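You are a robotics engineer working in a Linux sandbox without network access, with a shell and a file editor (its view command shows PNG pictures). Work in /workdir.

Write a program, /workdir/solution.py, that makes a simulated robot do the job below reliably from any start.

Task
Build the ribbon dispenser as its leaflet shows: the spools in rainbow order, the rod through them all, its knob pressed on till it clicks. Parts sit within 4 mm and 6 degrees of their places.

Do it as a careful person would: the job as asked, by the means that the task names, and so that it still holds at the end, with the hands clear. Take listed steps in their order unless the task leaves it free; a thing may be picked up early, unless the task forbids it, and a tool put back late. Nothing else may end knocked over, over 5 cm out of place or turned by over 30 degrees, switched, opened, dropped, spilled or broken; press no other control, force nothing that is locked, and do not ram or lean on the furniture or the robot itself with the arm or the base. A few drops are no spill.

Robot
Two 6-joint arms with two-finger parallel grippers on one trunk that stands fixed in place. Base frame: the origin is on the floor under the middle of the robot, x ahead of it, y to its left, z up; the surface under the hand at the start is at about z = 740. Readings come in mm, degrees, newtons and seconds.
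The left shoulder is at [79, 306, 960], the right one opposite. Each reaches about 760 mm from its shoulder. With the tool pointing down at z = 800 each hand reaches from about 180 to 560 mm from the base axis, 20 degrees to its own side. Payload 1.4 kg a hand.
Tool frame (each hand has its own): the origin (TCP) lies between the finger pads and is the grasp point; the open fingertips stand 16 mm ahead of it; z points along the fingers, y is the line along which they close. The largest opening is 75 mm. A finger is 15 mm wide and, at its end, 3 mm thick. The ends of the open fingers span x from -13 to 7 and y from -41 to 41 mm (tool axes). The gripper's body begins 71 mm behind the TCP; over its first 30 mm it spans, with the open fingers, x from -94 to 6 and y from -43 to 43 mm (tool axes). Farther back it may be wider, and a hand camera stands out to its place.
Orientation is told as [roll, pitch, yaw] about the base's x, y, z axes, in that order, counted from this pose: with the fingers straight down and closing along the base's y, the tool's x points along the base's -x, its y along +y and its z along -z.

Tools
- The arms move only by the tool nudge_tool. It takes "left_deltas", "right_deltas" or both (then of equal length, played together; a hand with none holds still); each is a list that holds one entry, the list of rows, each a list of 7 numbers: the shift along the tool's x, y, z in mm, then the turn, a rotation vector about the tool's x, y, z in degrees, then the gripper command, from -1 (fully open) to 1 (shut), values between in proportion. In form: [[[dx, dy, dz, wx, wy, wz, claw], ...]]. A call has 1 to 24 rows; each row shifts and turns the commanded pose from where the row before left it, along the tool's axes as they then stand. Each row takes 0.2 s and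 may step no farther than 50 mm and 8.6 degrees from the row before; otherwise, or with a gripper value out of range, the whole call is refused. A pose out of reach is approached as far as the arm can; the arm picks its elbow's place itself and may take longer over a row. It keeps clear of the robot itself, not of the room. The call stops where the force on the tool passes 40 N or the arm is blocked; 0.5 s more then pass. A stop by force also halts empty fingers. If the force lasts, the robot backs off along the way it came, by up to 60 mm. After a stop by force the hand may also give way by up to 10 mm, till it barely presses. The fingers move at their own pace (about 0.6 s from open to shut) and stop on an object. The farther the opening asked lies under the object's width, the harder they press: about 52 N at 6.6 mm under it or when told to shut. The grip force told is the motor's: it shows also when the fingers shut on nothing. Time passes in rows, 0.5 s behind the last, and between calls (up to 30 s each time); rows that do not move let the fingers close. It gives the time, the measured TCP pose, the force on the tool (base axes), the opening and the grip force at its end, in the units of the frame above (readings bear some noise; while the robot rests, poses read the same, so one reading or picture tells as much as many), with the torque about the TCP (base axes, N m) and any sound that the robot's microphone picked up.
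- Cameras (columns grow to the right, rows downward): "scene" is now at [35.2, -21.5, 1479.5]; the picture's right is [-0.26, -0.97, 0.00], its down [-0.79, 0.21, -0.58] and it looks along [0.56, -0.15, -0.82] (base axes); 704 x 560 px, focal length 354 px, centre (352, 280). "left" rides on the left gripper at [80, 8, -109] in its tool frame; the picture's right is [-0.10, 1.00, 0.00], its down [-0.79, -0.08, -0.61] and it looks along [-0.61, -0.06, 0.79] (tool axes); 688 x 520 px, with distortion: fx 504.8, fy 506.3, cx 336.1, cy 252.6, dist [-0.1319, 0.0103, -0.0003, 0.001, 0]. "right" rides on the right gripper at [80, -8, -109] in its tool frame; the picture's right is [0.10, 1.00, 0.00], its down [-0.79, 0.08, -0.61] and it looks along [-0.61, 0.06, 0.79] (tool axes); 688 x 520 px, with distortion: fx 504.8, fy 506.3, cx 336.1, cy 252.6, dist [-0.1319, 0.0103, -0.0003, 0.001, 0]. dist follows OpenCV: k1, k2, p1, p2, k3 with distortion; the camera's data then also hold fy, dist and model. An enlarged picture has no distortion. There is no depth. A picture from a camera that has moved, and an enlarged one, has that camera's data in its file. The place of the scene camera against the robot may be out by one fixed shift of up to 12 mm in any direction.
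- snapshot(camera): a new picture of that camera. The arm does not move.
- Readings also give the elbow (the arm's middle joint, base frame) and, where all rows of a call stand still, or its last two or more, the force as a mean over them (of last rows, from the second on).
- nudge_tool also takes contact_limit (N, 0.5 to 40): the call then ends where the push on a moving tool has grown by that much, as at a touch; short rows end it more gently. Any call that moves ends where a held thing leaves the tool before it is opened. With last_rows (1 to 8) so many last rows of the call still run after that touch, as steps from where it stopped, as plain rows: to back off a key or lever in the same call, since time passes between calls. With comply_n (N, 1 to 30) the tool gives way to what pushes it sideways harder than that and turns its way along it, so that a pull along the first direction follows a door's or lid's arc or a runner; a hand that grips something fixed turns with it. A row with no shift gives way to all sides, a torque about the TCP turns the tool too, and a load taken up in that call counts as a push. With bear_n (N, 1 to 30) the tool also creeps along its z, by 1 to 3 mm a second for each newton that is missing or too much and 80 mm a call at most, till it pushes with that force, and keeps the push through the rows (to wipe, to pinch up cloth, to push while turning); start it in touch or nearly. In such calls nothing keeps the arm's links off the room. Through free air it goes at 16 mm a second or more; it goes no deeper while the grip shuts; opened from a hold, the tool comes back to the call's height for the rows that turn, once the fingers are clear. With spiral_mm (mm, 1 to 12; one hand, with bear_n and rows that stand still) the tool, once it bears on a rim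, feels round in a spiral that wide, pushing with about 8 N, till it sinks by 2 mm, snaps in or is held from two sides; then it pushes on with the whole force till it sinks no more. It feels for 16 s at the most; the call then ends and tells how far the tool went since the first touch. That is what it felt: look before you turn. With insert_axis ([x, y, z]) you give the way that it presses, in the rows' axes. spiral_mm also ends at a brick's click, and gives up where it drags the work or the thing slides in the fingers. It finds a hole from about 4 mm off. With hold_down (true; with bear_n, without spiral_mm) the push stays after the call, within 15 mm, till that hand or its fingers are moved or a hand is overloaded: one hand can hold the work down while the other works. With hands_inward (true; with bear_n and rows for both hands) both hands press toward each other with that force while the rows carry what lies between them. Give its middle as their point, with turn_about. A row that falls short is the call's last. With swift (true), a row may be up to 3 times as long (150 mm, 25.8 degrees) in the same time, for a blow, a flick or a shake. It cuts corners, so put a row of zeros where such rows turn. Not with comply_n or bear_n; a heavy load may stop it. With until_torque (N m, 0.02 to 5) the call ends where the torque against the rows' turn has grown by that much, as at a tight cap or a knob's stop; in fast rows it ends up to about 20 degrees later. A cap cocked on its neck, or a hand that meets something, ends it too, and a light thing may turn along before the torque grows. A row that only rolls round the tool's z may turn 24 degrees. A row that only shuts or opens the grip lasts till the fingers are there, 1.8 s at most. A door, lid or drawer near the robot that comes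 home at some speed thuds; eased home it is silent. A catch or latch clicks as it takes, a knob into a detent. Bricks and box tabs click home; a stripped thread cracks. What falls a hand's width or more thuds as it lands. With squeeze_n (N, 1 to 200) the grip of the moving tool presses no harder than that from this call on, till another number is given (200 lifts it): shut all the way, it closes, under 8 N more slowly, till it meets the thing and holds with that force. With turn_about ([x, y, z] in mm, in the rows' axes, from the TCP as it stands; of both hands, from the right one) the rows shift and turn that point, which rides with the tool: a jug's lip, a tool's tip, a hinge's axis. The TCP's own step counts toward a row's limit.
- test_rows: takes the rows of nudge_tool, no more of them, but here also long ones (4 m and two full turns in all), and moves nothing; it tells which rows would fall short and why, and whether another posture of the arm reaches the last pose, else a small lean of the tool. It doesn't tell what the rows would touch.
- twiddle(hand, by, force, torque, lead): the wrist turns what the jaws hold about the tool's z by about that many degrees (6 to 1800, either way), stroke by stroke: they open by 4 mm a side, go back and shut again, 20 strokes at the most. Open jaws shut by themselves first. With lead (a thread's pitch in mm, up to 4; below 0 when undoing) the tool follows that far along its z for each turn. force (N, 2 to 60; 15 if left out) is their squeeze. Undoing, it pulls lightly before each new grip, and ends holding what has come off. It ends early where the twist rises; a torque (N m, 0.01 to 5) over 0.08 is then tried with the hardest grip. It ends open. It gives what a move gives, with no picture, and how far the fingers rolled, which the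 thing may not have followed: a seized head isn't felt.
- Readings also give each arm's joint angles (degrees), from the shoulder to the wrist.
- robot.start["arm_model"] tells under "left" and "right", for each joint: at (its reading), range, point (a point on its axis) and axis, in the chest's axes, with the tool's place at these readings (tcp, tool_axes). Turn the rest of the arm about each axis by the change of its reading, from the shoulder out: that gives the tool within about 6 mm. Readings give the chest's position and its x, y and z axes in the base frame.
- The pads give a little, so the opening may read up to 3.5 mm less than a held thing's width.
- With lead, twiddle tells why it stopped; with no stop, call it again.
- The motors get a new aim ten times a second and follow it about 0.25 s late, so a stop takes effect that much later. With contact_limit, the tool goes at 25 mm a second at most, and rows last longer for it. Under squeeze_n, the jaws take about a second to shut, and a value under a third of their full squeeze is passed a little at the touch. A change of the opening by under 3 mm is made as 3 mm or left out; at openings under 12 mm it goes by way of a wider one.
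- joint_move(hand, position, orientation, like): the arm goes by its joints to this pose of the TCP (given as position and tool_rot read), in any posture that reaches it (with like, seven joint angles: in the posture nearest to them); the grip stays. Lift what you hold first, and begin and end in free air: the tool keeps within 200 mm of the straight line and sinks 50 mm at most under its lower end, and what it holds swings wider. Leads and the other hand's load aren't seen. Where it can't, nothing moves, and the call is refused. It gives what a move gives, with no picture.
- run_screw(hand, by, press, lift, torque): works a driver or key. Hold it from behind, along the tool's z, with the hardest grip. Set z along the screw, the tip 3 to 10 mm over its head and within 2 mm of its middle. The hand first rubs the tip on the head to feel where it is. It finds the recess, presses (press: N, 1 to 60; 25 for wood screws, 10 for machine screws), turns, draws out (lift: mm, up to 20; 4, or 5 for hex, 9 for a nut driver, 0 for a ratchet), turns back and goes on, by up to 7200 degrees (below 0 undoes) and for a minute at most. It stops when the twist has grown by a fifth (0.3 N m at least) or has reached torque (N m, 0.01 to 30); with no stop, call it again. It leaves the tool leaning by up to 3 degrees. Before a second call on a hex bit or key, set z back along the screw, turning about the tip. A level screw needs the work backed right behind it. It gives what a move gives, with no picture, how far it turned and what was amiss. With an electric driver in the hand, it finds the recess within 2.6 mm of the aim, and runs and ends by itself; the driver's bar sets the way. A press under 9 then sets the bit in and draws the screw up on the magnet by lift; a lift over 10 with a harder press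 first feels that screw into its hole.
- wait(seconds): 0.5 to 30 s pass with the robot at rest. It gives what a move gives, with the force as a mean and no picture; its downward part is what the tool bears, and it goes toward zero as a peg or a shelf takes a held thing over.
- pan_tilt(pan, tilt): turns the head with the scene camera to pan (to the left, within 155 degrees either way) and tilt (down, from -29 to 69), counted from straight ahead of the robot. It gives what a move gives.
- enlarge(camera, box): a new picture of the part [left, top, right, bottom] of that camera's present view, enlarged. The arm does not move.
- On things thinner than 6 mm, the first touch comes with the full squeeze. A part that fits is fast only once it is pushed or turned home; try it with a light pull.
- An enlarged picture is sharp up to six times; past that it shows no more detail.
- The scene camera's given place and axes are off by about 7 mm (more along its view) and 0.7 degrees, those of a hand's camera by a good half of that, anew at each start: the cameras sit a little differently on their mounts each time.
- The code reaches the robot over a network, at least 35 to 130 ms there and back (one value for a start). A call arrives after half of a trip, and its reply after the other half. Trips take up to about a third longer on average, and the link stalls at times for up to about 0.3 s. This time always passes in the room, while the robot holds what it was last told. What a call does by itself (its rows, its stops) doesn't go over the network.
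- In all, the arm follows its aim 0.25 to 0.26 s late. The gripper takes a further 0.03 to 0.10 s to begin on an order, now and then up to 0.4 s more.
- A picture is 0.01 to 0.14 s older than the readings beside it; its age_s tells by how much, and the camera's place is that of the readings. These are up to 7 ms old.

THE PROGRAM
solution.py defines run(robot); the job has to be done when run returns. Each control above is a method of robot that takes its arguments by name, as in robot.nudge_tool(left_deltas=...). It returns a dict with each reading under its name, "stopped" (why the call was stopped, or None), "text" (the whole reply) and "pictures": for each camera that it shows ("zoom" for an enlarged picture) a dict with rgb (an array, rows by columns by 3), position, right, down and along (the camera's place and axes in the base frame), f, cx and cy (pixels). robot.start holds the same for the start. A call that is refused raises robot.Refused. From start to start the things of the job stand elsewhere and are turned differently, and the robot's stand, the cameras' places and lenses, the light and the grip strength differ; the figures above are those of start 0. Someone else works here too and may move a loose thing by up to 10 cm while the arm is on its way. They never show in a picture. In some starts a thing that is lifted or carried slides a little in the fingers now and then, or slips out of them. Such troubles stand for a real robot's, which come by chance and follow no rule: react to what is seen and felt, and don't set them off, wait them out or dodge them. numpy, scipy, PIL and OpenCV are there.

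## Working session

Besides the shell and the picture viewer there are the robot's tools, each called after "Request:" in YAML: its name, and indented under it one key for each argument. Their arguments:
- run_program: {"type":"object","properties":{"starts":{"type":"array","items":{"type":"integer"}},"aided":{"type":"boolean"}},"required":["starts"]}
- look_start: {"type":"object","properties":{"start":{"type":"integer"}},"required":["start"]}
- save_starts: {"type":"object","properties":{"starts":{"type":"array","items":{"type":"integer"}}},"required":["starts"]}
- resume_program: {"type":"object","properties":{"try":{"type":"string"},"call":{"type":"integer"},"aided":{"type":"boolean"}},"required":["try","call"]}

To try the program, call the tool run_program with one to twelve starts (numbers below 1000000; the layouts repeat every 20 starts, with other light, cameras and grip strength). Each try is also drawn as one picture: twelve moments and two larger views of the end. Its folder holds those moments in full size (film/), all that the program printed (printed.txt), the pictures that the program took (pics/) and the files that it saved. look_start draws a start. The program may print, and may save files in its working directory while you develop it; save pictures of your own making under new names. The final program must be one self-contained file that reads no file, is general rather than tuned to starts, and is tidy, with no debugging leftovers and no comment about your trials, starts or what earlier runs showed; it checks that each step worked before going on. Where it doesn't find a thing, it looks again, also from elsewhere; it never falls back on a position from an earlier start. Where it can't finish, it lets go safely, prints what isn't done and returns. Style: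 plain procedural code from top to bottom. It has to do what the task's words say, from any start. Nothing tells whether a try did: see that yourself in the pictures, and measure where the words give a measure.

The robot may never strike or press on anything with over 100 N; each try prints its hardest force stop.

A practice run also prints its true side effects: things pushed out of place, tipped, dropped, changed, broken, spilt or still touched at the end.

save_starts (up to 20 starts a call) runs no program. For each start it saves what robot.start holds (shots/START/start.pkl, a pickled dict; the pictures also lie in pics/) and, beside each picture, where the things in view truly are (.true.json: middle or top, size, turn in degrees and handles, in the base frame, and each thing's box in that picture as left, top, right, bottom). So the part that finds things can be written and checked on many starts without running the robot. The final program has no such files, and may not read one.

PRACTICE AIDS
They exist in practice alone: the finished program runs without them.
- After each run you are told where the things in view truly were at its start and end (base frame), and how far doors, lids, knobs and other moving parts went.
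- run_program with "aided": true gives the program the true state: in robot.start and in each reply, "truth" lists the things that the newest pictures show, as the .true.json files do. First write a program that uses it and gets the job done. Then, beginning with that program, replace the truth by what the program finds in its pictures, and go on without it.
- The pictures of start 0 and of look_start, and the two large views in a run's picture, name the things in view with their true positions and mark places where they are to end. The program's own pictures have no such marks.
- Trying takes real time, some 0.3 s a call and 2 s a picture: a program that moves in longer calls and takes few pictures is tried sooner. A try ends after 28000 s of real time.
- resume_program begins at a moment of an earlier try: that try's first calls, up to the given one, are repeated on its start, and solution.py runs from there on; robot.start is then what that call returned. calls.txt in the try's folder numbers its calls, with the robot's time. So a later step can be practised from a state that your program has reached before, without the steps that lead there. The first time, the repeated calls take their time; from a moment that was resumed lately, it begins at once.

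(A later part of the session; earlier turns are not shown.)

```bash
cd /workdir; ls; wc -l src/*.py dev/z_dev.py; cat dev/cfg.json
```

```text
__pycache__
dev
pics
runs
shots
solution.py
src
start0
   89 src/a_geom.py
  211 src/b_shapes.py
  104 src/c_arm.py
  236 src/d_vision.py
   99 src/e_motion.py
  150 src/f_look.py
  139 src/g_find.py
  143 src/h_plan.py
  154 src/i_hands.py
  176 src/j_task.py
  181 src/k_run.py
  111 dev/z_dev.py
 1793 total
{"last":99}
```

```bash
cd /workdir; cat src/a_geom.py src/b_shapes.py src/c_arm.py
```

```text
from functools import lru_cache

import cv2
import numpy as np
from scipy.spatial import ConvexHull
from scipy.spatial.transform import Rotation

# ---------------------------------------------------------------- poses (4 x 4 matrices, mm)

X, Y, Z = np.eye(3)
DOWN = np.diag([-1.0, 1.0, -1.0, 1.0])


def shift(x=0.0, y=0.0, z=0.0):
    T = np.eye(4)
    T[:3, 3] = x, y, z
    return T


def turn(axis, degrees):
    T = np.eye(4)
    T[:3, :3] = cv2.Rodrigues(np.radians(degrees) * np.asarray(axis, float))[0]
    return T


def inv(T):
    U = np.eye(4)
    U[:3, :3] = T[:3, :3].T
    U[:3, 3] = -T[:3, :3].T @ T[:3, 3]
    return U


def apply(T, points):
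    return np.asarray(points, float) @ T[:3, :3].T + T[:3, 3]


def twist(step):
    """The pose for a shift (mm) and a rotation vector (degrees)."""
    return shift(*step[:3]) @ turn(step[3:], 1.0)


def untwist(T):
    return np.r_[T[:3, 3], Rotation.from_matrix(T[:3, :3]).as_rotvec(degrees=True)]


def offset(A, B):
    """The shift and turn that take pose A to pose B, along the axes that both are given in."""
    return np.r_[B[:3, 3] - A[:3, 3], untwist(B @ inv(A))[3:]]


def moved(T, step):
    """Pose T shifted, and turned about its own origin, along the axes that it is given in."""
    U = turn(step[3:], 1.0) @ T
    U[:3, 3] = T[:3, 3] + step[:3]
    return U


def norm(v):
    return float(np.linalg.norm(v))


def both_parts(T):
    """Takes a shift and turn along a pose's own axes to the axes that the pose is given in."""
    return np.kron(np.eye(2), T[:3, :3])


def doubt_at(doubt, frame, pose):
    """A doubt (sigmas or a covariance) about steps of one frame, as the covariance of steps of a pose fixed to it."""
    link = inv(pose) @ frame
    spread = both_parts(link)
    spread[:3, 3:] = np.radians(np.cross(link[:3, 3], link[:3, :3].T)).T
    return spread @ (np.diag(np.square(doubt)) if np.ndim(doubt) == 1 else doubt) @ spread.T


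def lifted(T, height):
    return shift(0, 0, height) @ T


def tool_pose(position, yaw=0.0, lean=(0.0, 0.0)):
    """A tool that points down, leaned about x and y and then turned about the vertical."""
    return shift(*position) @ turn(Z, yaw) @ turn([*lean, 0], 1.0) @ DOWN


def tool_numbers(T):
    """The position, yaw and lean of a tool's pose, as one row."""
    axis = np.cross(-Z, T[:3, 2])
    lean = axis * np.degrees(np.arctan2(norm(axis), -T[2, 2])) / max(norm(axis), 1e-9)
    upright = turn(lean, -1.0) @ T @ DOWN
    return np.r_[T[:3, 3], np.degrees(np.arctan2(upright[1, 0], upright[0, 0])), (lean @ upright[:3, :3])[:2]]


# ---------------------------------------------------------------- shapes: edges to look for, solids that hide them

def new_shape():
    return {"points": np.zeros((0, 3)), "tangents": np.zeros((0, 3)), "line": np.zeros(0, bool),
            "drums": [], "solids": []}


def add_edge(shape, a, b, step=2.0, line=False):
    a, b = np.array(a, float), np.array(b, float)
    count = max(1, round(norm(b - a) / step))
    along = np.linspace(0, 1, count + 2)[1:-1, None]
    shape["points"] = np.vstack([shape["points"], a + along * (b - a)])
    shape["tangents"] = np.vstack([shape["tangents"], np.tile((b - a) / norm(b - a), (count, 1))])
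    shape["line"] = np.r_[shape["line"], np.full(count, line)]


def add_loop(shape, corners, step=2.0):
    for a, b in zip(corners, np.roll(corners, -1, axis=0)):
        add_edge(shape, a, b, step)


def add_solid(shape, corners):
    corners = np.array(corners, float)
    planes = np.unique(ConvexHull(corners).equations.round(5), axis=0)
    middle = (corners.min(0) + corners.max(0)) / 2
    shape["solids"].append((planes, middle, np.linalg.norm(corners - middle, axis=1).max(), corners))


def box_corners(xs, ys, zs):
    return [(x, y, z) for x in xs for y in ys for z in zs]


def rectangle(xs, ys, z):
    return np.array([(xs[0], ys[0], z), (xs[1], ys[0], z), (xs[1], ys[1], z), (xs[0], ys[1], z)], float)


def arc(radius, y, z=0.0, first=0.0, last=360.0, step=2.0):
    """Points of a circle round an axis that runs along y at height z."""
    count = max(12, round(np.radians(last - first) * radius / step))
    angles = np.radians(np.linspace(first, last, count + 1))
    return np.c_[radius * np.cos(angles), np.full(count + 1, y), z + radius * np.sin(angles)]


def add_ring(shape, radius, y, z=0.0):
    add_loop(shape, arc(radius, y, z)[:-1], 4.0)


def add_drum(shape, radius, y0, y1, rims=True):
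    shape["drums"].append((radius, y0, y1))
    add_solid(shape, np.vstack([arc(radius, y, step=radius / 4)[:-1] for y in (y0, y1)]))
    for y in (y0, y1) if rims else ():
        add_ring(shape, radius, y)


def add_sheet(shape, outline, across):
    """The edges of a flat part: its outline on both faces, and the short edges at its corners."""
    outline, across = np.array(outline, float), np.array(across, float)
    for side in (-0.5, 0.5):
        add_loop(shape, outline + side * across)
    for before, corner, after in zip(np.roll(outline, 1, 0), outline, np.roll(outline, -1, 0)):
        if (corner - before) @ (after - corner) < 0.5 * norm(corner - before) * norm(after - corner):
            add_edge(shape, corner - across / 2, corner + across / 2, 1.0)


# The kit's frame has its origin on the mat under the middle of the base board, z up and y along the rod.

BOARD_TOP, SLOT_FLOOR, AXIS_HEIGHT, PLATE_TOP = 20.0, 8.0, 48.0, 92.0
PLATE_Y, DIVIDER_YS, RAIL_X = 91.0, (-60.0, -30.0, 0.0, 30.0, 60.0), 37.0


def board_shape():
    shape = new_shape()
    add_loop(shape, rectangle((-51.9, 51.9), (-111.9, 111.9), BOARD_TOP), 3.0)
    add_solid(shape, box_corners((-52, 52), (-112, 112), (0, BOARD_TOP)))
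    for y, half in [(-PLATE_Y, 3.4), (PLATE_Y, 3.4)] + [(y, 2.4) for y in DIVIDER_YS]:
        for side in (-1, 1):
            add_edge(shape, (-28.4, y + side * half, BOARD_TOP), (28.4, y + side * half, BOARD_TOP), 3.0)
            add_edge(shape, (side * 28.45, y - half, BOARD_TOP), (side * 28.45, y + half, BOARD_TOP), 1.0)
    for y in range(-75, 76, 30):
        for x in (-19, 19):
            add_solid(shape, box_corners((x - 2.5, x + 2.5), (y - 10, y + 10), (BOARD_TOP, BOARD_TOP + 3)))
    return shape


def mat_shape():
    shape = new_shape()
    add_loop(shape, rectangle((-160.3, 159.6), (-389.8, 389.8), 0), 6.0)
    for x in range(-140, 141, 20):
        add_edge(shape, (x - 0.1, -385, 0), (x - 0.1, 385, 0), 8.0, True)
    for y in range(-370, 371, 20):
        add_edge(shape, (-155, y - 0.1, 0), (155, y - 0.1, 0), 8.0, True)
    return shape


def plate_shape():
    shape = new_shape()
    half = [(28, 0), (28, 12.4), (48, 12.4), (48, 84), (40.4, 84), (40.4, 74), (33.6, 74), (33.6, 84)]
    add_sheet(shape, [(x, 0, z) for x, z in half] + [(-x, 0, z) for x, z in half[::-1]], 6 * Y)
    for y in (-3, 3):
        add_ring(shape, 5.9, y, 40)
    for xs, zs in (((-28, 28), (0, 20)), ((-48, 48), (12.4, 74)), ((-33.6, 33.6), (70, 84)),
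                   ((40.4, 48), (70, 84)), ((-48, -40.4), (70, 84))):
        add_solid(shape, box_corners(xs, (-3, 3), zs))
    return shape


def divider_shape():
    shape = new_shape()
    outline = np.vstack([arc(28, 0, 46, 0, 180, 4.0), [(-28, 0, 0), (28, 0, 0)]])
    add_sheet(shape, outline, 4 * Y)
    add_solid(shape, np.vstack([outline - 2 * Y, outline + 2 * Y]))
    for y in (-2, 2):
        add_ring(shape, 9, y, 40)
    return shape


def spool_shape():
    shape = new_shape()
    add_drum(shape, 26.3, -9.8, 9.8, False)
    add_drum(shape, 28, -11, -9.8)
    add_drum(shape, 28, 9.8, 11)
    for y in (-11, 11):
        add_ring(shape, 10, y)
        add_ring(shape, 15.2, y)
    return shape


def rod_shape():
    shape = new_shape()
    add_drum(shape, 5, -91, 109.8, False)
    add_drum(shape, 12, -110, -92.5)
    for radius, y in ((8.9, -113), (10.5, -91), (5, 109.8), (2.6, 113)):
        add_ring(shape, radius, y)
    return shape


def knob_shape():
    shape = new_shape()
    add_drum(shape, 11.9, -11.5, 8.4)
    add_solid(shape, np.vstack([arc(11.9, 8.4, step=3.0)[:-1], arc(9.1, 11.5, step=3.0)[:-1]]))
    add_ring(shape, 9.1, 11.5)
    add_ring(shape, 5.2, -11.5)
    return shape


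def rail_shape():
    shape = new_shape()
    half = [(87.6, 0), (87.6, 10), (94.4, 10), (94.4, 0), (108, 0), (108, 20)]
    add_sheet(shape, [(0, y, z) for y, z in half] + [(0, -y, z) for y, z in half[::-1]], 6 * X)
    for ys, zs in (((-108, 108), (10, 20)), ((-87.6, 87.6), (0, 15)), ((94.4, 108), (0, 15)), ((-108, -94.4), (0, 15))):
        add_solid(shape, box_corners((-3, 3), ys, zs))
    return shape


def trunk_shape():
    """The block that the arms stand on, in the robot's frame."""
    shape = new_shape()
    add_solid(shape, box_corners((-62, 160), (-400, 400), (700, 880)))
    return shape


def finger_outline(width):
    """The edges of the fingers that their own camera sees against the room, in the tool's frame."""
    shape = new_shape()
    for side in (-1, 1):
        for a, b, step in (((6.57, 4.34, 5), (6.65, 7.78, -14), 1.0), ((6.82, 11.27, -22), (6.79, 23.0, -50), 2.0),
                           ((-18.0, 0.16, 0), (-46.0, 2.02, -31.4), 2.0), ((6.0, 0.7, 15.3), (6.0, 1.8, 15.3), 0.3)):
            add_edge(shape, *((x, side * (width / 2 + y), z) for x, y, z in (a, b)), step)
    return shape


@lru_cache(maxsize=None)
def gripper_shape(width):
    """The gripper with its wrist and camera, a little oversize, in the tool's frame."""
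    shape = new_shape()
    sections = [(16, -5.5, 3), (-14, -31, 8.3), (-52, -76, 24.5), (-72, -94, 27)]
    for side in (-1, 1):
        for pair in zip(sections, sections[1:]):
            corners = [(x, side * (width / 2 + y), z) for z, back, thick in pair for x in (back, 7.2) for y in (0, thick)]
            add_solid(shape, corners)
            for a, b in zip(corners[:4], corners[4:]):
                add_edge(shape, a, b, 2.5)
    body, wrist, camera = ((-96, 10), (-47, 47), (-101, -64)), ((-94, -10), (-34, 34), (-205, -101)), ((62, 102), (-26, 26), (-132, -92))
    for spans in (body, wrist):
        add_solid(shape, box_corners(*spans))
    for spans in (body, wrist, camera):
        for z in spans[2]:
            add_loop(shape, rectangle(*spans[:2], z), 8.0)
    shape["points"] = np.vstack([shape["points"], *(solid[3] for solid in shape["solids"])])
    return shape


SHAPES = {"board": board_shape(), "mat": mat_shape(), "plate": plate_shape(), "divider": divider_shape(),
          "spool": spool_shape(), "rod": rod_shape(), "knob": knob_shape(), "rail": rail_shape()}
TRUNK = {"shape": trunk_shape(), "pose": np.eye(4)}


def gap_to(points, thing):
    """How far the nearest of these points is from a thing; below zero if it is inside."""
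    local, gap = apply(inv(thing["pose"]), points), 50.0
    for planes, middle, radius, _ in thing["shape"]["solids"]:
        near = local[np.sum((local - middle) ** 2, axis=1) < (radius + 15) ** 2]
        if len(near):
            gap = min(gap, (near @ planes[:, :3].T + planes[:, 3]).max(1).min())
    return gap


def gap_between(one, other):
    return min(gap_to(apply(a["pose"], a["shape"]["points"]), b) for a, b in ((one, other), (other, one)))


# ---------------------------------------------------------------- the arms: reach, and where the tools truly are

HANDS = ("left", "right")
SIDE = {"left": 1, "right": -1}
OTHER = {"left": "right", "right": "left"}
TOLD_MOUNT = {"left": twist([80.1, 7.9, -108.9, -28.45, -31.35, 91.78]),
              "right": twist([80.1, -7.9, -108.7, -30.56, -27.70, 81.11])}

# The readings are off by: joint zeros, a shift and turn of the arm's foot and of its tool, sag, and a local rest.
LOCAL_ERROR = np.array([1.2, 1.2, 0.6, 0.25, 0.25, 0.3])
ARM_ERROR = np.r_[[3.0] * 6, [14.0] * 3, [0.7] * 3, [4.0] * 3, [1.0] * 3, [1.0] * 6, LOCAL_ERROR]


def told_tool(reading, hand):
    pose = shift(*reading[hand + "_position"])
    pose[:3, :3] = Rotation.from_euler("xyz", reading[hand + "_tool_rot"], degrees=True).as_matrix()
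    return pose @ DOWN


def new_arm(start, hand):
    """An arm's state. Its geometry is given in its own plane: axes across, out and up, and joints as up + i out."""
    model, joints = start["arm_model"][hand], [0, 1, 3, 4, 5, 6]
    points, axes = np.array(model["point"])[joints] + start["chest position"], np.array(model["axis"])[joints]
    wrist = points[4] + axes[4] * (axes[4] @ (points[5] - points[4]))
    plane = shift(*points[0])
    plane[:3, :3] = np.c_[axes[1], np.cross(Z, axes[1]), Z]
    senses = np.sign(np.sum(axes @ plane[:3, :3] * (Z, X, X, X, Y, -Z), axis=1))
    tool = told_tool(start, hand)
    last_link = inv(tool) @ shift(*wrist - points[0]) @ plane
    return {"plane": plane, "joints": apply(inv(plane), [*points[:4], wrist]) @ (0, -1j, 1), "last link": last_link,
            "limits": np.sort((np.array(model["range"]).T - model["at"])[:, joints] * senses, axis=0),
            "told": tool, "aim": tool, "lag": np.zeros(6), "claw": -1.0, "mount": TOLD_MOUNT[hand],
            "errors": np.zeros(len(ARM_ERROR)), "doubt": np.diag(ARM_ERROR ** 2), "held": None, "watching": False, "failed": []}


def joint_turns(arm, tool):
    """How far each joint is from its start (radians) for a told pose of the tool, and the room left to the limits."""
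    link = inv(arm["plane"]) @ tool @ arm["last link"]
    swing = np.arctan2(link[0, 3], -link[1, 3])
    link = turn(Z, -np.degrees(swing)) @ link
    nod, wag, roll = np.arctan2(-link[1, 2], link[2, 2]), np.arcsin(np.clip(link[0, 2], -1, 1)), np.arctan2(link[0, 1], link[0, 0])
    shoulder, upper, fore, hand = np.diff(arm["joints"])
    span = link[2, 3] - 1j * link[1, 3] - shoulder - hand * np.exp(1j * nod)
    bend = np.arccos(min(1, (abs(span) ** 2 - abs(upper) ** 2 - abs(fore) ** 2) / (2 * abs(upper * fore))))
    elbow = bend - np.angle(fore / upper)
    lift = np.angle(span / (upper + fore * np.exp(1j * elbow)))
    turns = np.array([swing, lift, elbow, nod - lift - elbow, wag, roll])
    low, high = arm["limits"] - np.degrees(turns)
    return turns, min(-low.max(), high.min(), abs(upper) + abs(fore) - abs(span) - 5)


def joint_axes(arm, tool):
    """A point on each joint's axis and the axis itself, for a told pose of the tool."""
    turns = joint_turns(arm, tool)[0]
    plane, nods = arm["plane"] @ turn(Z, np.degrees(turns[0])), np.cumsum([0, *turns[1:4]])
    flat = np.cumsum([0, *np.diff(arm["joints"]) * np.exp(1j * nods), 0])
    axes = np.array([Z, X, X, X, (0, np.cos(nods[3]), np.sin(nods[3]))]) @ plane[:3, :3].T
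    return apply(plane, np.c_[np.zeros(6), -flat.imag, flat.real]), np.vstack([axes, -(tool @ arm["last link"])[:3, 2]])


def error_slopes(job, hand, told):
    """How the tool's true pose depends on the arm's errors, for a told pose in the kit's frame."""
    points, axes = joint_axes(job[hand], job["kit"] @ told)
    points, axes = apply(inv(job["kit"]), points), axes @ job["kit"][:3, :3]
    by_joint = np.vstack([np.radians(np.cross(axes, told[:3, 3] - points)).T, axes.T])
    by_foot = np.eye(6)
    by_foot[:3, 3:] = np.radians(np.cross(np.eye(3), told[:3, 3])).T
    return np.hstack([by_joint, by_foot, both_parts(told), by_joint * by_joint[2] / np.radians(300), np.eye(6)])


def told_now(job, hand):
    return inv(job["kit"]) @ job[hand]["told"]


def tool_now(job, hand):
    """The best guess of the tool's true pose, in the kit's frame."""
    told = told_now(job, hand)
    return moved(told, error_slopes(job, hand, told) @ job[hand]["errors"])


def told_for(job, hand, pose):
    """What the robot will tell, in its own frame, when the tool truly has this pose."""
    told = pose
    for _ in range(2):
        told = moved(pose, -error_slopes(job, hand, told) @ job[hand]["errors"])
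    return job["kit"] @ told


def forget_local_error(arm, travel):
    keep = np.r_[np.ones(len(ARM_ERROR) - 6), np.full(6, 0.9 * np.exp(-travel / 80))]
    arm["errors"] = arm["errors"] * keep
    arm["doubt"] = arm["doubt"] * np.outer(keep, keep) + np.diag((1 - keep ** 2) * ARM_ERROR ** 2)


def learn_error(job, hand, seen, noise):
    """Take a measured pose of the tool into the arm's error model (a Kalman filter)."""
    arm, told = job[hand], told_now(job, hand)
    slopes = error_slopes(job, hand, told)
    gain = arm["doubt"] @ slopes.T @ np.linalg.inv(slopes @ arm["doubt"] @ slopes.T + noise)
    arm["errors"] = arm["errors"] + gain @ (offset(told, seen) - slopes @ arm["errors"])
    doubt = arm["doubt"] - gain @ slopes @ arm["doubt"]
    arm["doubt"] = (doubt + doubt.T) / 2
```

```bash
cd /workdir; cat src/d_vision.py src/e_motion.py
```

```text
# ---------------------------------------------------------------- pictures and edge fitting

def make_view(picture):
    """A picture without distortion, with its pinhole data and the camera's pose as the robot tells it."""
    rgb = picture["rgb"].astype(np.float32)
    f, cx, cy = picture["f"], picture["cx"] - 0.5, picture["cy"] - 0.5
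    valid = np.ones(rgb.shape[:2], np.uint8)
    if "dist" in picture:
        lens = np.array([[f, 0, cx], [0, picture["fy"], cy], [0, 0, 1]])
        cx, cy = cx + 30, cy + 20
        maps = cv2.initUndistortRectifyMap(lens, np.array(picture["dist"]), None,
                                           np.array([[f, 0, cx], [0, f, cy], [0, 0, 1]]),
                                           (rgb.shape[1] + 60, rgb.shape[0] + 40), cv2.CV_32FC1)
        rgb = cv2.remap(rgb, *maps, cv2.INTER_CUBIC, borderMode=cv2.BORDER_REPLICATE)
        valid = cv2.remap(valid, *maps, cv2.INTER_NEAREST)
    valid = cv2.erode(valid, np.ones((9, 9), np.uint8), borderValue=0)
    told = shift(*picture["position"])
    told[:3, :3] = Rotation.from_matrix(np.c_[picture["right"], picture["down"], picture["along"]]).as_matrix()
    rgb = cv2.GaussianBlur(rgb, (0, 0), 0.7)
    return {"rgb": rgb, "tone": np.log(np.maximum(rgb, 0) + 25), "valid": valid, "f": f, "centre": np.array([cx, cy]),
            "told": told, "pose": told.copy(), "riders": []}


def project(view, points):
    """Pixels of points that are given in the camera's frame."""
    return view["f"] * points[..., :2] / np.maximum(points[..., 2:], 1e-3) + view["centre"]


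def pixel_values(image, pixels):
    """The image at the nearest pixels; zero outside of it."""
    u, v = np.rint(np.clip(pixels[..., 0], -1, 9999)).astype(int), np.rint(np.clip(pixels[..., 1], -1, 9999)).astype(int)
    inside = (u >= 0) & (v >= 0) & (u < image.shape[1]) & (v < image.shape[0])
    values = image[np.where(inside, v, 0), np.where(inside, u, 0)]
    values[~inside] = 0
    return values


def hidden(eye, points, things):
    """Which points a solid of these things hides from the eye."""
    result = np.zeros(len(points), bool)
    for thing in things:
        back = inv(thing["pose"])
        start = apply(back, eye)
        rays = apply(back, points) - start
        length = np.linalg.norm(rays, axis=1)
        rays /= length[:, None]
        for planes, middle, radius, _ in thing["shape"]["solids"]:
            along = rays @ (middle - start)
            near = np.flatnonzero((norm(middle - start) ** 2 - along ** 2 < radius ** 2) & (along < length + radius) & ~result)
            if len(near):
                slope = rays[near] @ planes[:, :3].T
                reach = -(planes[:, :3] @ start + planes[:, 3] + 0.04) / np.where(np.abs(slope) < 1e-9, 1e-9, slope)
                enter = np.where(slope <= -1e-9, reach, 0).max(1)
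                leave = np.where(slope > -1e-9, reach, 1e9).min(1)
                result[near] = (enter < leave) & (enter < length[near] - 0.2)
    return result


def thing_edges(thing, eye):
    """Points along a thing's edges and along the outlines of its round parts, with their directions."""
    shape = thing["shape"]
    points, tangents, line = [shape["points"]], [shape["tangents"]], [shape["line"]]
    x, _, z = apply(inv(thing["pose"]), eye)
    for radius, y0, y1 in shape["drums"]:
        if np.hypot(x, z) > radius:
            ys = np.linspace(y0, y1, round((y1 - y0) / 2) + 2)[1:-1]
            for angle in np.arctan2(z, x) + np.array([-1, 1]) * np.arccos(radius / np.hypot(x, z)):
                points.append(radius * np.array([np.cos(angle), 0, np.sin(angle)]) + ys[:, None] * Y)
                tangents.append(np.tile(Y, (len(ys), 1)))
                line.append(np.zeros(len(ys), bool))
    return apply(thing["pose"], np.vstack(points)), np.vstack(tangents) @ thing["pose"][:3, :3].T, np.concatenate(line)


def visible_edges(view, things, others=(), margin=0):
    """The edges of these things that the view should show."""
    eye = view["pose"][:3, 3]
    points, tangents, line = (np.concatenate(c) for c in zip(*[thing_edges(thing, eye) for thing in things]))
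    local = apply(inv(view["pose"]), points)
    pixels = project(view, local)
    size = np.array(view["valid"].shape[::-1])
    keep = (local[:, 2] > 25) & np.all((pixels > -margin) & (pixels < size + margin), axis=1)
    keep &= np.abs(np.sum(tangents * (points - eye), axis=1)) < 0.97 * np.linalg.norm(local, axis=1)
    riders = [dict(thing, pose=view["pose"] @ thing["pose"]) for thing in view["riders"]]
    keep[keep] = ~hidden(eye, points[keep], [*riders, *things, *others])
    return points[keep], tangents[keep], line[keep]


def edge_pixels(view, points, tangents):
    """Pixels of edge points and the unit normals of the edges in the picture."""
    back = inv(view["pose"])
    pixels = project(view, apply(back, points))
    along = project(view, apply(back, points + 0.1 * tangents)) - pixels
    along /= np.linalg.norm(along, axis=1, keepdims=True) + 1e-12
    return pixels, np.c_[-along[:, 1], along[:, 0]]


def find_edges(view, pixels, normals, line, reach):
    """Up to four edges (or bright lines) across each pixel's normal: their distances and their strengths."""
    steps = np.arange(-reach - 3, reach + 4)
    along = np.c_[normals[:, 1], -normals[:, 0]] * np.where(line, 2.5, 0.8)[:, None]
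    profile = 0
    for side in range(-2, 3):
        where = ((pixels + side * along)[:, None] + steps[:, None] * normals[:, None]).astype(np.float32)
        profile = profile + cv2.remap(view["tone"], where, None, cv2.INTER_LINEAR, borderMode=cv2.BORDER_REPLICATE) / 5
    step = np.linalg.norm(profile[:, 3:-1] - profile[:, 1:-3], axis=2) / 0.07
    grey = profile.mean(2)
    ridge = np.minimum(grey[:, 2:-2] - grey[:, :-4], grey[:, 2:-2] - grey[:, 4:])
    crest = (grey[:, 2:-2] - (grey[:, :-4] + grey[:, 4:]) / 2) / 0.015
    response = np.where(line[:, None], crest, step)
    before, here, after = response[:, :-2], response[:, 1:-1], response[:, 2:]
    peak = (here >= before) & (here > after) & (here > 0.6) & (~line[:, None] | (ridge[:, 1:-1] > 0))
    place = steps[3:-3] + 0.5 * (before - after) / np.minimum(before - 2 * here + after, -1e-6)
    strength = np.where(peak, here, 0)
    best = np.argsort(-strength, axis=1)[:, :4]
    strength = np.take_along_axis(strength, best, 1)
    strength *= strength > 0.25 * strength[:, :1]
    strength *= pixel_values(view["valid"], pixels)[:, None]
    return np.where(strength > 0, np.take_along_axis(place, best, 1), 1e3), strength


def edge_slopes(view, points, normals, pose, is_camera):
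    """How far edge pixels move along their normals for small steps of a pose along its own axes."""
    back = inv(view["pose"])
    local = apply(back, points)
    pull = np.c_[normals, -np.sum(normals * local[:, :2], axis=1) / local[:, 2]] * view["f"] / local[:, 2:]
    if is_camera:
        pull = -pull
    pull = pull @ (back @ pose)[:3, :3]
    return np.c_[pull, np.radians(np.cross(apply(inv(pose), points), pull))]


def settle_fit(slopes, places, weight, stiffness, astray, scales):
    """The robust least-squares step that lays predicted edges on found ones, held back by a prior."""
    step = np.zeros(len(astray))
    for scale in scales:
        gaps = places - (slopes @ step)[:, None]
        nearest = np.abs(gaps).argmin(1)[:, None]
        gap, place = np.take_along_axis(gaps, nearest, 1)[:, 0], np.take_along_axis(places, nearest, 1)[:, 0]
        trust = weight * np.exp(-0.5 * np.minimum(gap / scale, 9) ** 2) * (np.abs(gap) < 4 * scale) / max(scale, 1) ** 2
        information = (slopes.T * trust) @ slopes
        step = np.linalg.solve(information + stiffness, (slopes.T * trust) @ place - stiffness @ astray)
    return step, gap, information


def stiffness_of(sigma):
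    sigma = np.asarray(sigma, float)
    return np.diag(sigma ** -2.0) if sigma.ndim == 1 else np.linalg.inv(sigma)


def fit(views, subject, things, others, sigma, prior=None, reaches=(10, 5, 3)):
    """Refine the pose of a view or of a thing from the edges of the things; tell how well they match."""
    prior = subject["pose"] if prior is None else prior
    stiffness = stiffness_of(sigma)
    result = {"match": 0.0, "count": 0, "score": 0.0, "information": np.zeros((6, 6))}
    for reach in reaches:
        parts = []
        for view in views:
            points, tangents, line = visible_edges(view, things, others)
            pixels, normals = edge_pixels(view, points, tangents)
            keep = pixel_values(view["valid"], pixels) > 0
            if keep.any():
                places, _ = find_edges(view, pixels[keep], normals[keep], line[keep], reach)
                parts.append((edge_slopes(view, points[keep], normals[keep], subject["pose"], subject is view), places, line[keep]))
        if not parts:
            return result
        slopes, places, line = (np.concatenate(c) for c in zip(*parts))
        step, gap, information = settle_fit(slopes, places, np.where(line, 0.3, 1.0), stiffness,
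                                            untwist(inv(prior) @ subject["pose"]), np.geomspace(reach / 2, 0.8, 8))
        subject["pose"] = subject["pose"] @ twist(step)
        hit = np.exp(-0.5 * np.minimum(np.abs(gap), 9) ** 2)
        weight = np.where(line, 0.3, 1.0)
        result = {"match": float(hit @ weight / weight.sum()), "count": float(weight.sum()), "score": float(hit @ weight),
                  "information": information}
    return result


def edge_maps(view):
    """Half-size maps of how edge-like the picture is across each of eight directions."""
    if "maps" not in view:
        tone = cv2.resize(view["tone"], None, fx=0.5, fy=0.5, interpolation=cv2.INTER_AREA)
        du, dv = cv2.Sobel(tone, -1, 1, 0) / 4, cv2.Sobel(tone, -1, 0, 1) / 4
        uu, vv, uv = (du * du).sum(2), (dv * dv).sum(2), (du * dv).sum(2)
        size, direction = np.sqrt(uu + vv), np.arctan2(2 * uv, uu - vv) / 2
        size = size / (size + 0.2) * (size > 0.7 * cv2.dilate(size, np.ones((3, 3), np.uint8)))
        size *= cv2.resize(view["valid"], size.shape[::-1], interpolation=cv2.INTER_NEAREST)
        maps = [size * np.cos(direction - k * np.pi / 8) ** 12 for k in range(8)]
        view["maps"] = np.array([cv2.GaussianBlur(cv2.dilate(m, np.ones((2, 2), np.uint8)), (0, 0), 1.0) for m in maps], np.float32)
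    return view["maps"]


def best_slide(view, pixels, normals, reach):
    """The slide in the picture, within reach, that lays these edge pixels best on edges; and its score."""
    half = int(reach / 2)
    pad = 2 * half + 1
    if view.get("padded", (None,))[0] != pad:
        view["padded"] = pad, np.pad(edge_maps(view), ((0, 0), (pad, pad), (pad, pad)))
    windows = np.lib.stride_tricks.sliding_window_view(view["padded"][1], (pad, pad), axis=(1, 2))
    u, v = (np.clip(np.rint(pixels[:, k] / 2) + pad - half, 0, windows.shape[2 - k] - 1).astype(int) for k in (0, 1))
    total = windows[np.rint(np.arctan2(normals[:, 1], normals[:, 0]) * 8 / np.pi).astype(int) % 8, v, u].mean(0)
    row, column = np.unravel_index(total.argmax(), total.shape)
    return 2.0 * np.array([column - half, row - half]), float(total.max())


def search(view, subject, things, others, sigma, reach, tries=60, keep=5):
    """Like fit, for a pose that is known only roughly: many guesses are slid over the picture first."""
    prior, stiffness, is_camera = subject["pose"], stiffness_of(sigma), subject is view
    points, tangents, line = visible_edges(view, things, others, reach / 2)
    stride = np.count_nonzero(~line) // 300 + 1
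    points, tangents = points[~line][::stride], tangents[~line][::stride]
    guesses = [(0.0, prior)]
    spread = np.linalg.cholesky(np.linalg.inv(stiffness))
    for draw in np.random.default_rng(0).normal(size=(tries if len(points) > 10 else 0, 6)):
        pose, carry, slide, score = prior @ twist(spread @ draw), np.eye(4), None, 0.0
        wanted = edge_pixels(dict(view, pose=prior) if is_camera else view, points, tangents)[0]
        for _ in range(2):
            for _ in range(2):
                subject["pose"], carry = pose, np.eye(4) if is_camera else pose @ inv(prior)
                there = apply(carry, points)
                pixels = project(view, apply(inv(view["pose"]), there))
                slopes = np.array([edge_slopes(view, there, np.tile(n, (len(there), 1)), pose, is_camera).mean(0) for n in np.eye(2)])
                gain = np.linalg.solve(stiffness + slopes.T @ slopes * 4, slopes.T * 4)
                pose = pose @ twist(gain @ (wanted - pixels).mean(0))
            subject["pose"], carry = pose, np.eye(4) if is_camera else pose @ inv(prior)
            if slide is None:
                pixels, normals = edge_pixels(view, apply(carry, points), tangents @ carry[:3, :3].T)
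                slide, score = best_slide(view, pixels, normals, reach)
                wanted = pixels + slide
        guesses.append((score, pose))
    results = []
    for _, pose in [guesses[0], *sorted(guesses[1:], key=lambda guess: -guess[0])[:keep]]:
        subject["pose"] = pose
        results.append((fit([view], subject, things, others, sigma, prior, (16, 10, 5, 3)), subject["pose"]))
    result, subject["pose"] = max(results, key=lambda r: r[0]["score"] * r[0]["match"])
    return result


# ---------------------------------------------------------------- moving

FAST, BRISK, SLOW, CREEP = (35.0, 6.0), (15.0, 4.0), (6.0, 2.0), (1.2, 0.6)


def take_reading(job, reading):
    job["reading"] = reading
    for hand in HANDS:
        job[hand]["told"] = told_tool(reading, hand)


def width_of(job, hand):
    return job["reading"][hand + "_width"]


def path_through(start, aims, pace):
    """Poses no farther apart than the pace (mm, degrees), from a start through these aims."""
    path = []
    for aim in aims:
        first, last = tool_numbers(start), tool_numbers(aim)
        count = int(max(norm((last - first)[:3]) / pace[0], norm((last - first)[3:]) / pace[1])) + 1
        shares = np.arange(1, count + 1) / count
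        if pace == FAST and count > 1:
            shares = np.r_[0.3 / count, shares[:-1], 1 - 0.4 / count, 1 - 0.1 / count, 1]
        path += [tool_pose(row[:3], row[3], row[4:]) for row in first + np.outer(shares, last - first)]
        start = aim
    return path


def drive(job, paths, **options):
    """Lead the commanded poses of one or both hands along paths; tell whether they got to the end."""
    length = max(len(path) for path in paths.values())
    for hand, path in paths.items():
        forget_local_error(job[hand], norm(offset(job[hand]["aim"], path[-1]) * [1, 1, 1, 3, 3, 3]))
    for first in range(0, length, 24):
        rows = {}
        for hand, path in paths.items():
            arm, rows[hand + "_deltas"] = job[hand], [[]]
            for k in range(first, min(first + 24, length)):
                aim = path[min(k, len(path) - 1)]
                rows[hand + "_deltas"][0].append([*untwist(inv(arm["aim"]) @ aim).tolist(), arm["claw"]])
                arm["aim"] = aim
        take_reading(job, job["robot"].nudge_tool(**rows, **options))
        if job["reading"]["stopped"] or any(fell_short(job, hand) for hand in paths):
            for hand in paths:
                job[hand]["aim"] = moved(job[hand]["told"], job[hand]["lag"])
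            return False
    return True


def trail(job, hand):
    """How much farther than usual the tool is behind its aim."""
    return offset(job[hand]["told"], job[hand]["aim"]) - job[hand]["lag"]


def fell_short(job, hand):
    """Whether the tool is farther behind its aim than the push on it explains."""
    gap = trail(job, hand)
    push = max(0, -gap[:3] @ job["reading"][hand + "_ft_force"] / max(norm(gap[:3]), 1e-6))
    return norm(gap[:3]) > 12 + 5 * push or norm(gap[3:]) > 5 + 1.5 * norm(job["reading"][hand + "_ft_force"])


def came_to_rest(job, hand):
    """After a move in free air: note how the tool lags, and tell whether nothing has held it back."""
    if norm(trail(job, hand)[:3]) > 14:
        return False
    job[hand]["lag"] = np.clip(job[hand]["lag"] + trail(job, hand), -15, 15)
    return True


def aim_for(job, hand, pose):
    return moved(told_for(job, hand, pose), job[hand]["lag"])


def travel(job, routes, pace=FAST):
    """Take one or both tools through true poses in free air; tell whether they arrived."""
    paths = {hand: path_through(job[hand]["aim"], [aim_for(job, hand, pose) for pose in poses], pace) for hand, poses in routes.items()}
    return drive(job, paths) and all([came_to_rest(job, hand) for hand in routes])


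def set_opening(job, hand, width, **options):
    job[hand]["claw"] = float(np.clip(1 - width / 37.5, -1, 1))
    drive(job, {hand: [job[hand]["aim"]] * 2}, **options)


def glide(job, hand, aims, pace=SLOW, **options):
    return drive(job, {hand: path_through(job[hand]["aim"], aims, pace)}, **options)


def run_in(job, hand, aim, away):
    """Come to an aim with each joint turning the same way as every time, so that their friction repeats."""
    by_joint = both_parts(job["kit"]) @ error_slopes(job, hand, inv(job["kit"]) @ aim)[:, :6]
    wag = -np.sign(by_joint[:3, 0] @ by_joint[:3, 4])
    away = both_parts(job["kit"]) @ np.r_[away, 0, 0, 0]
    first = moved(aim, away + by_joint @ [0.9, 0, 0, 0, 0.9 * wag, 0.9])
    path = path_through(job[hand]["aim"], [first], BRISK) + [first] + path_through(first, [moved(aim, away / 2), aim], (4.0, 1.0))
    return drive(job, {hand: path}) and came_to_rest(job, hand)
```

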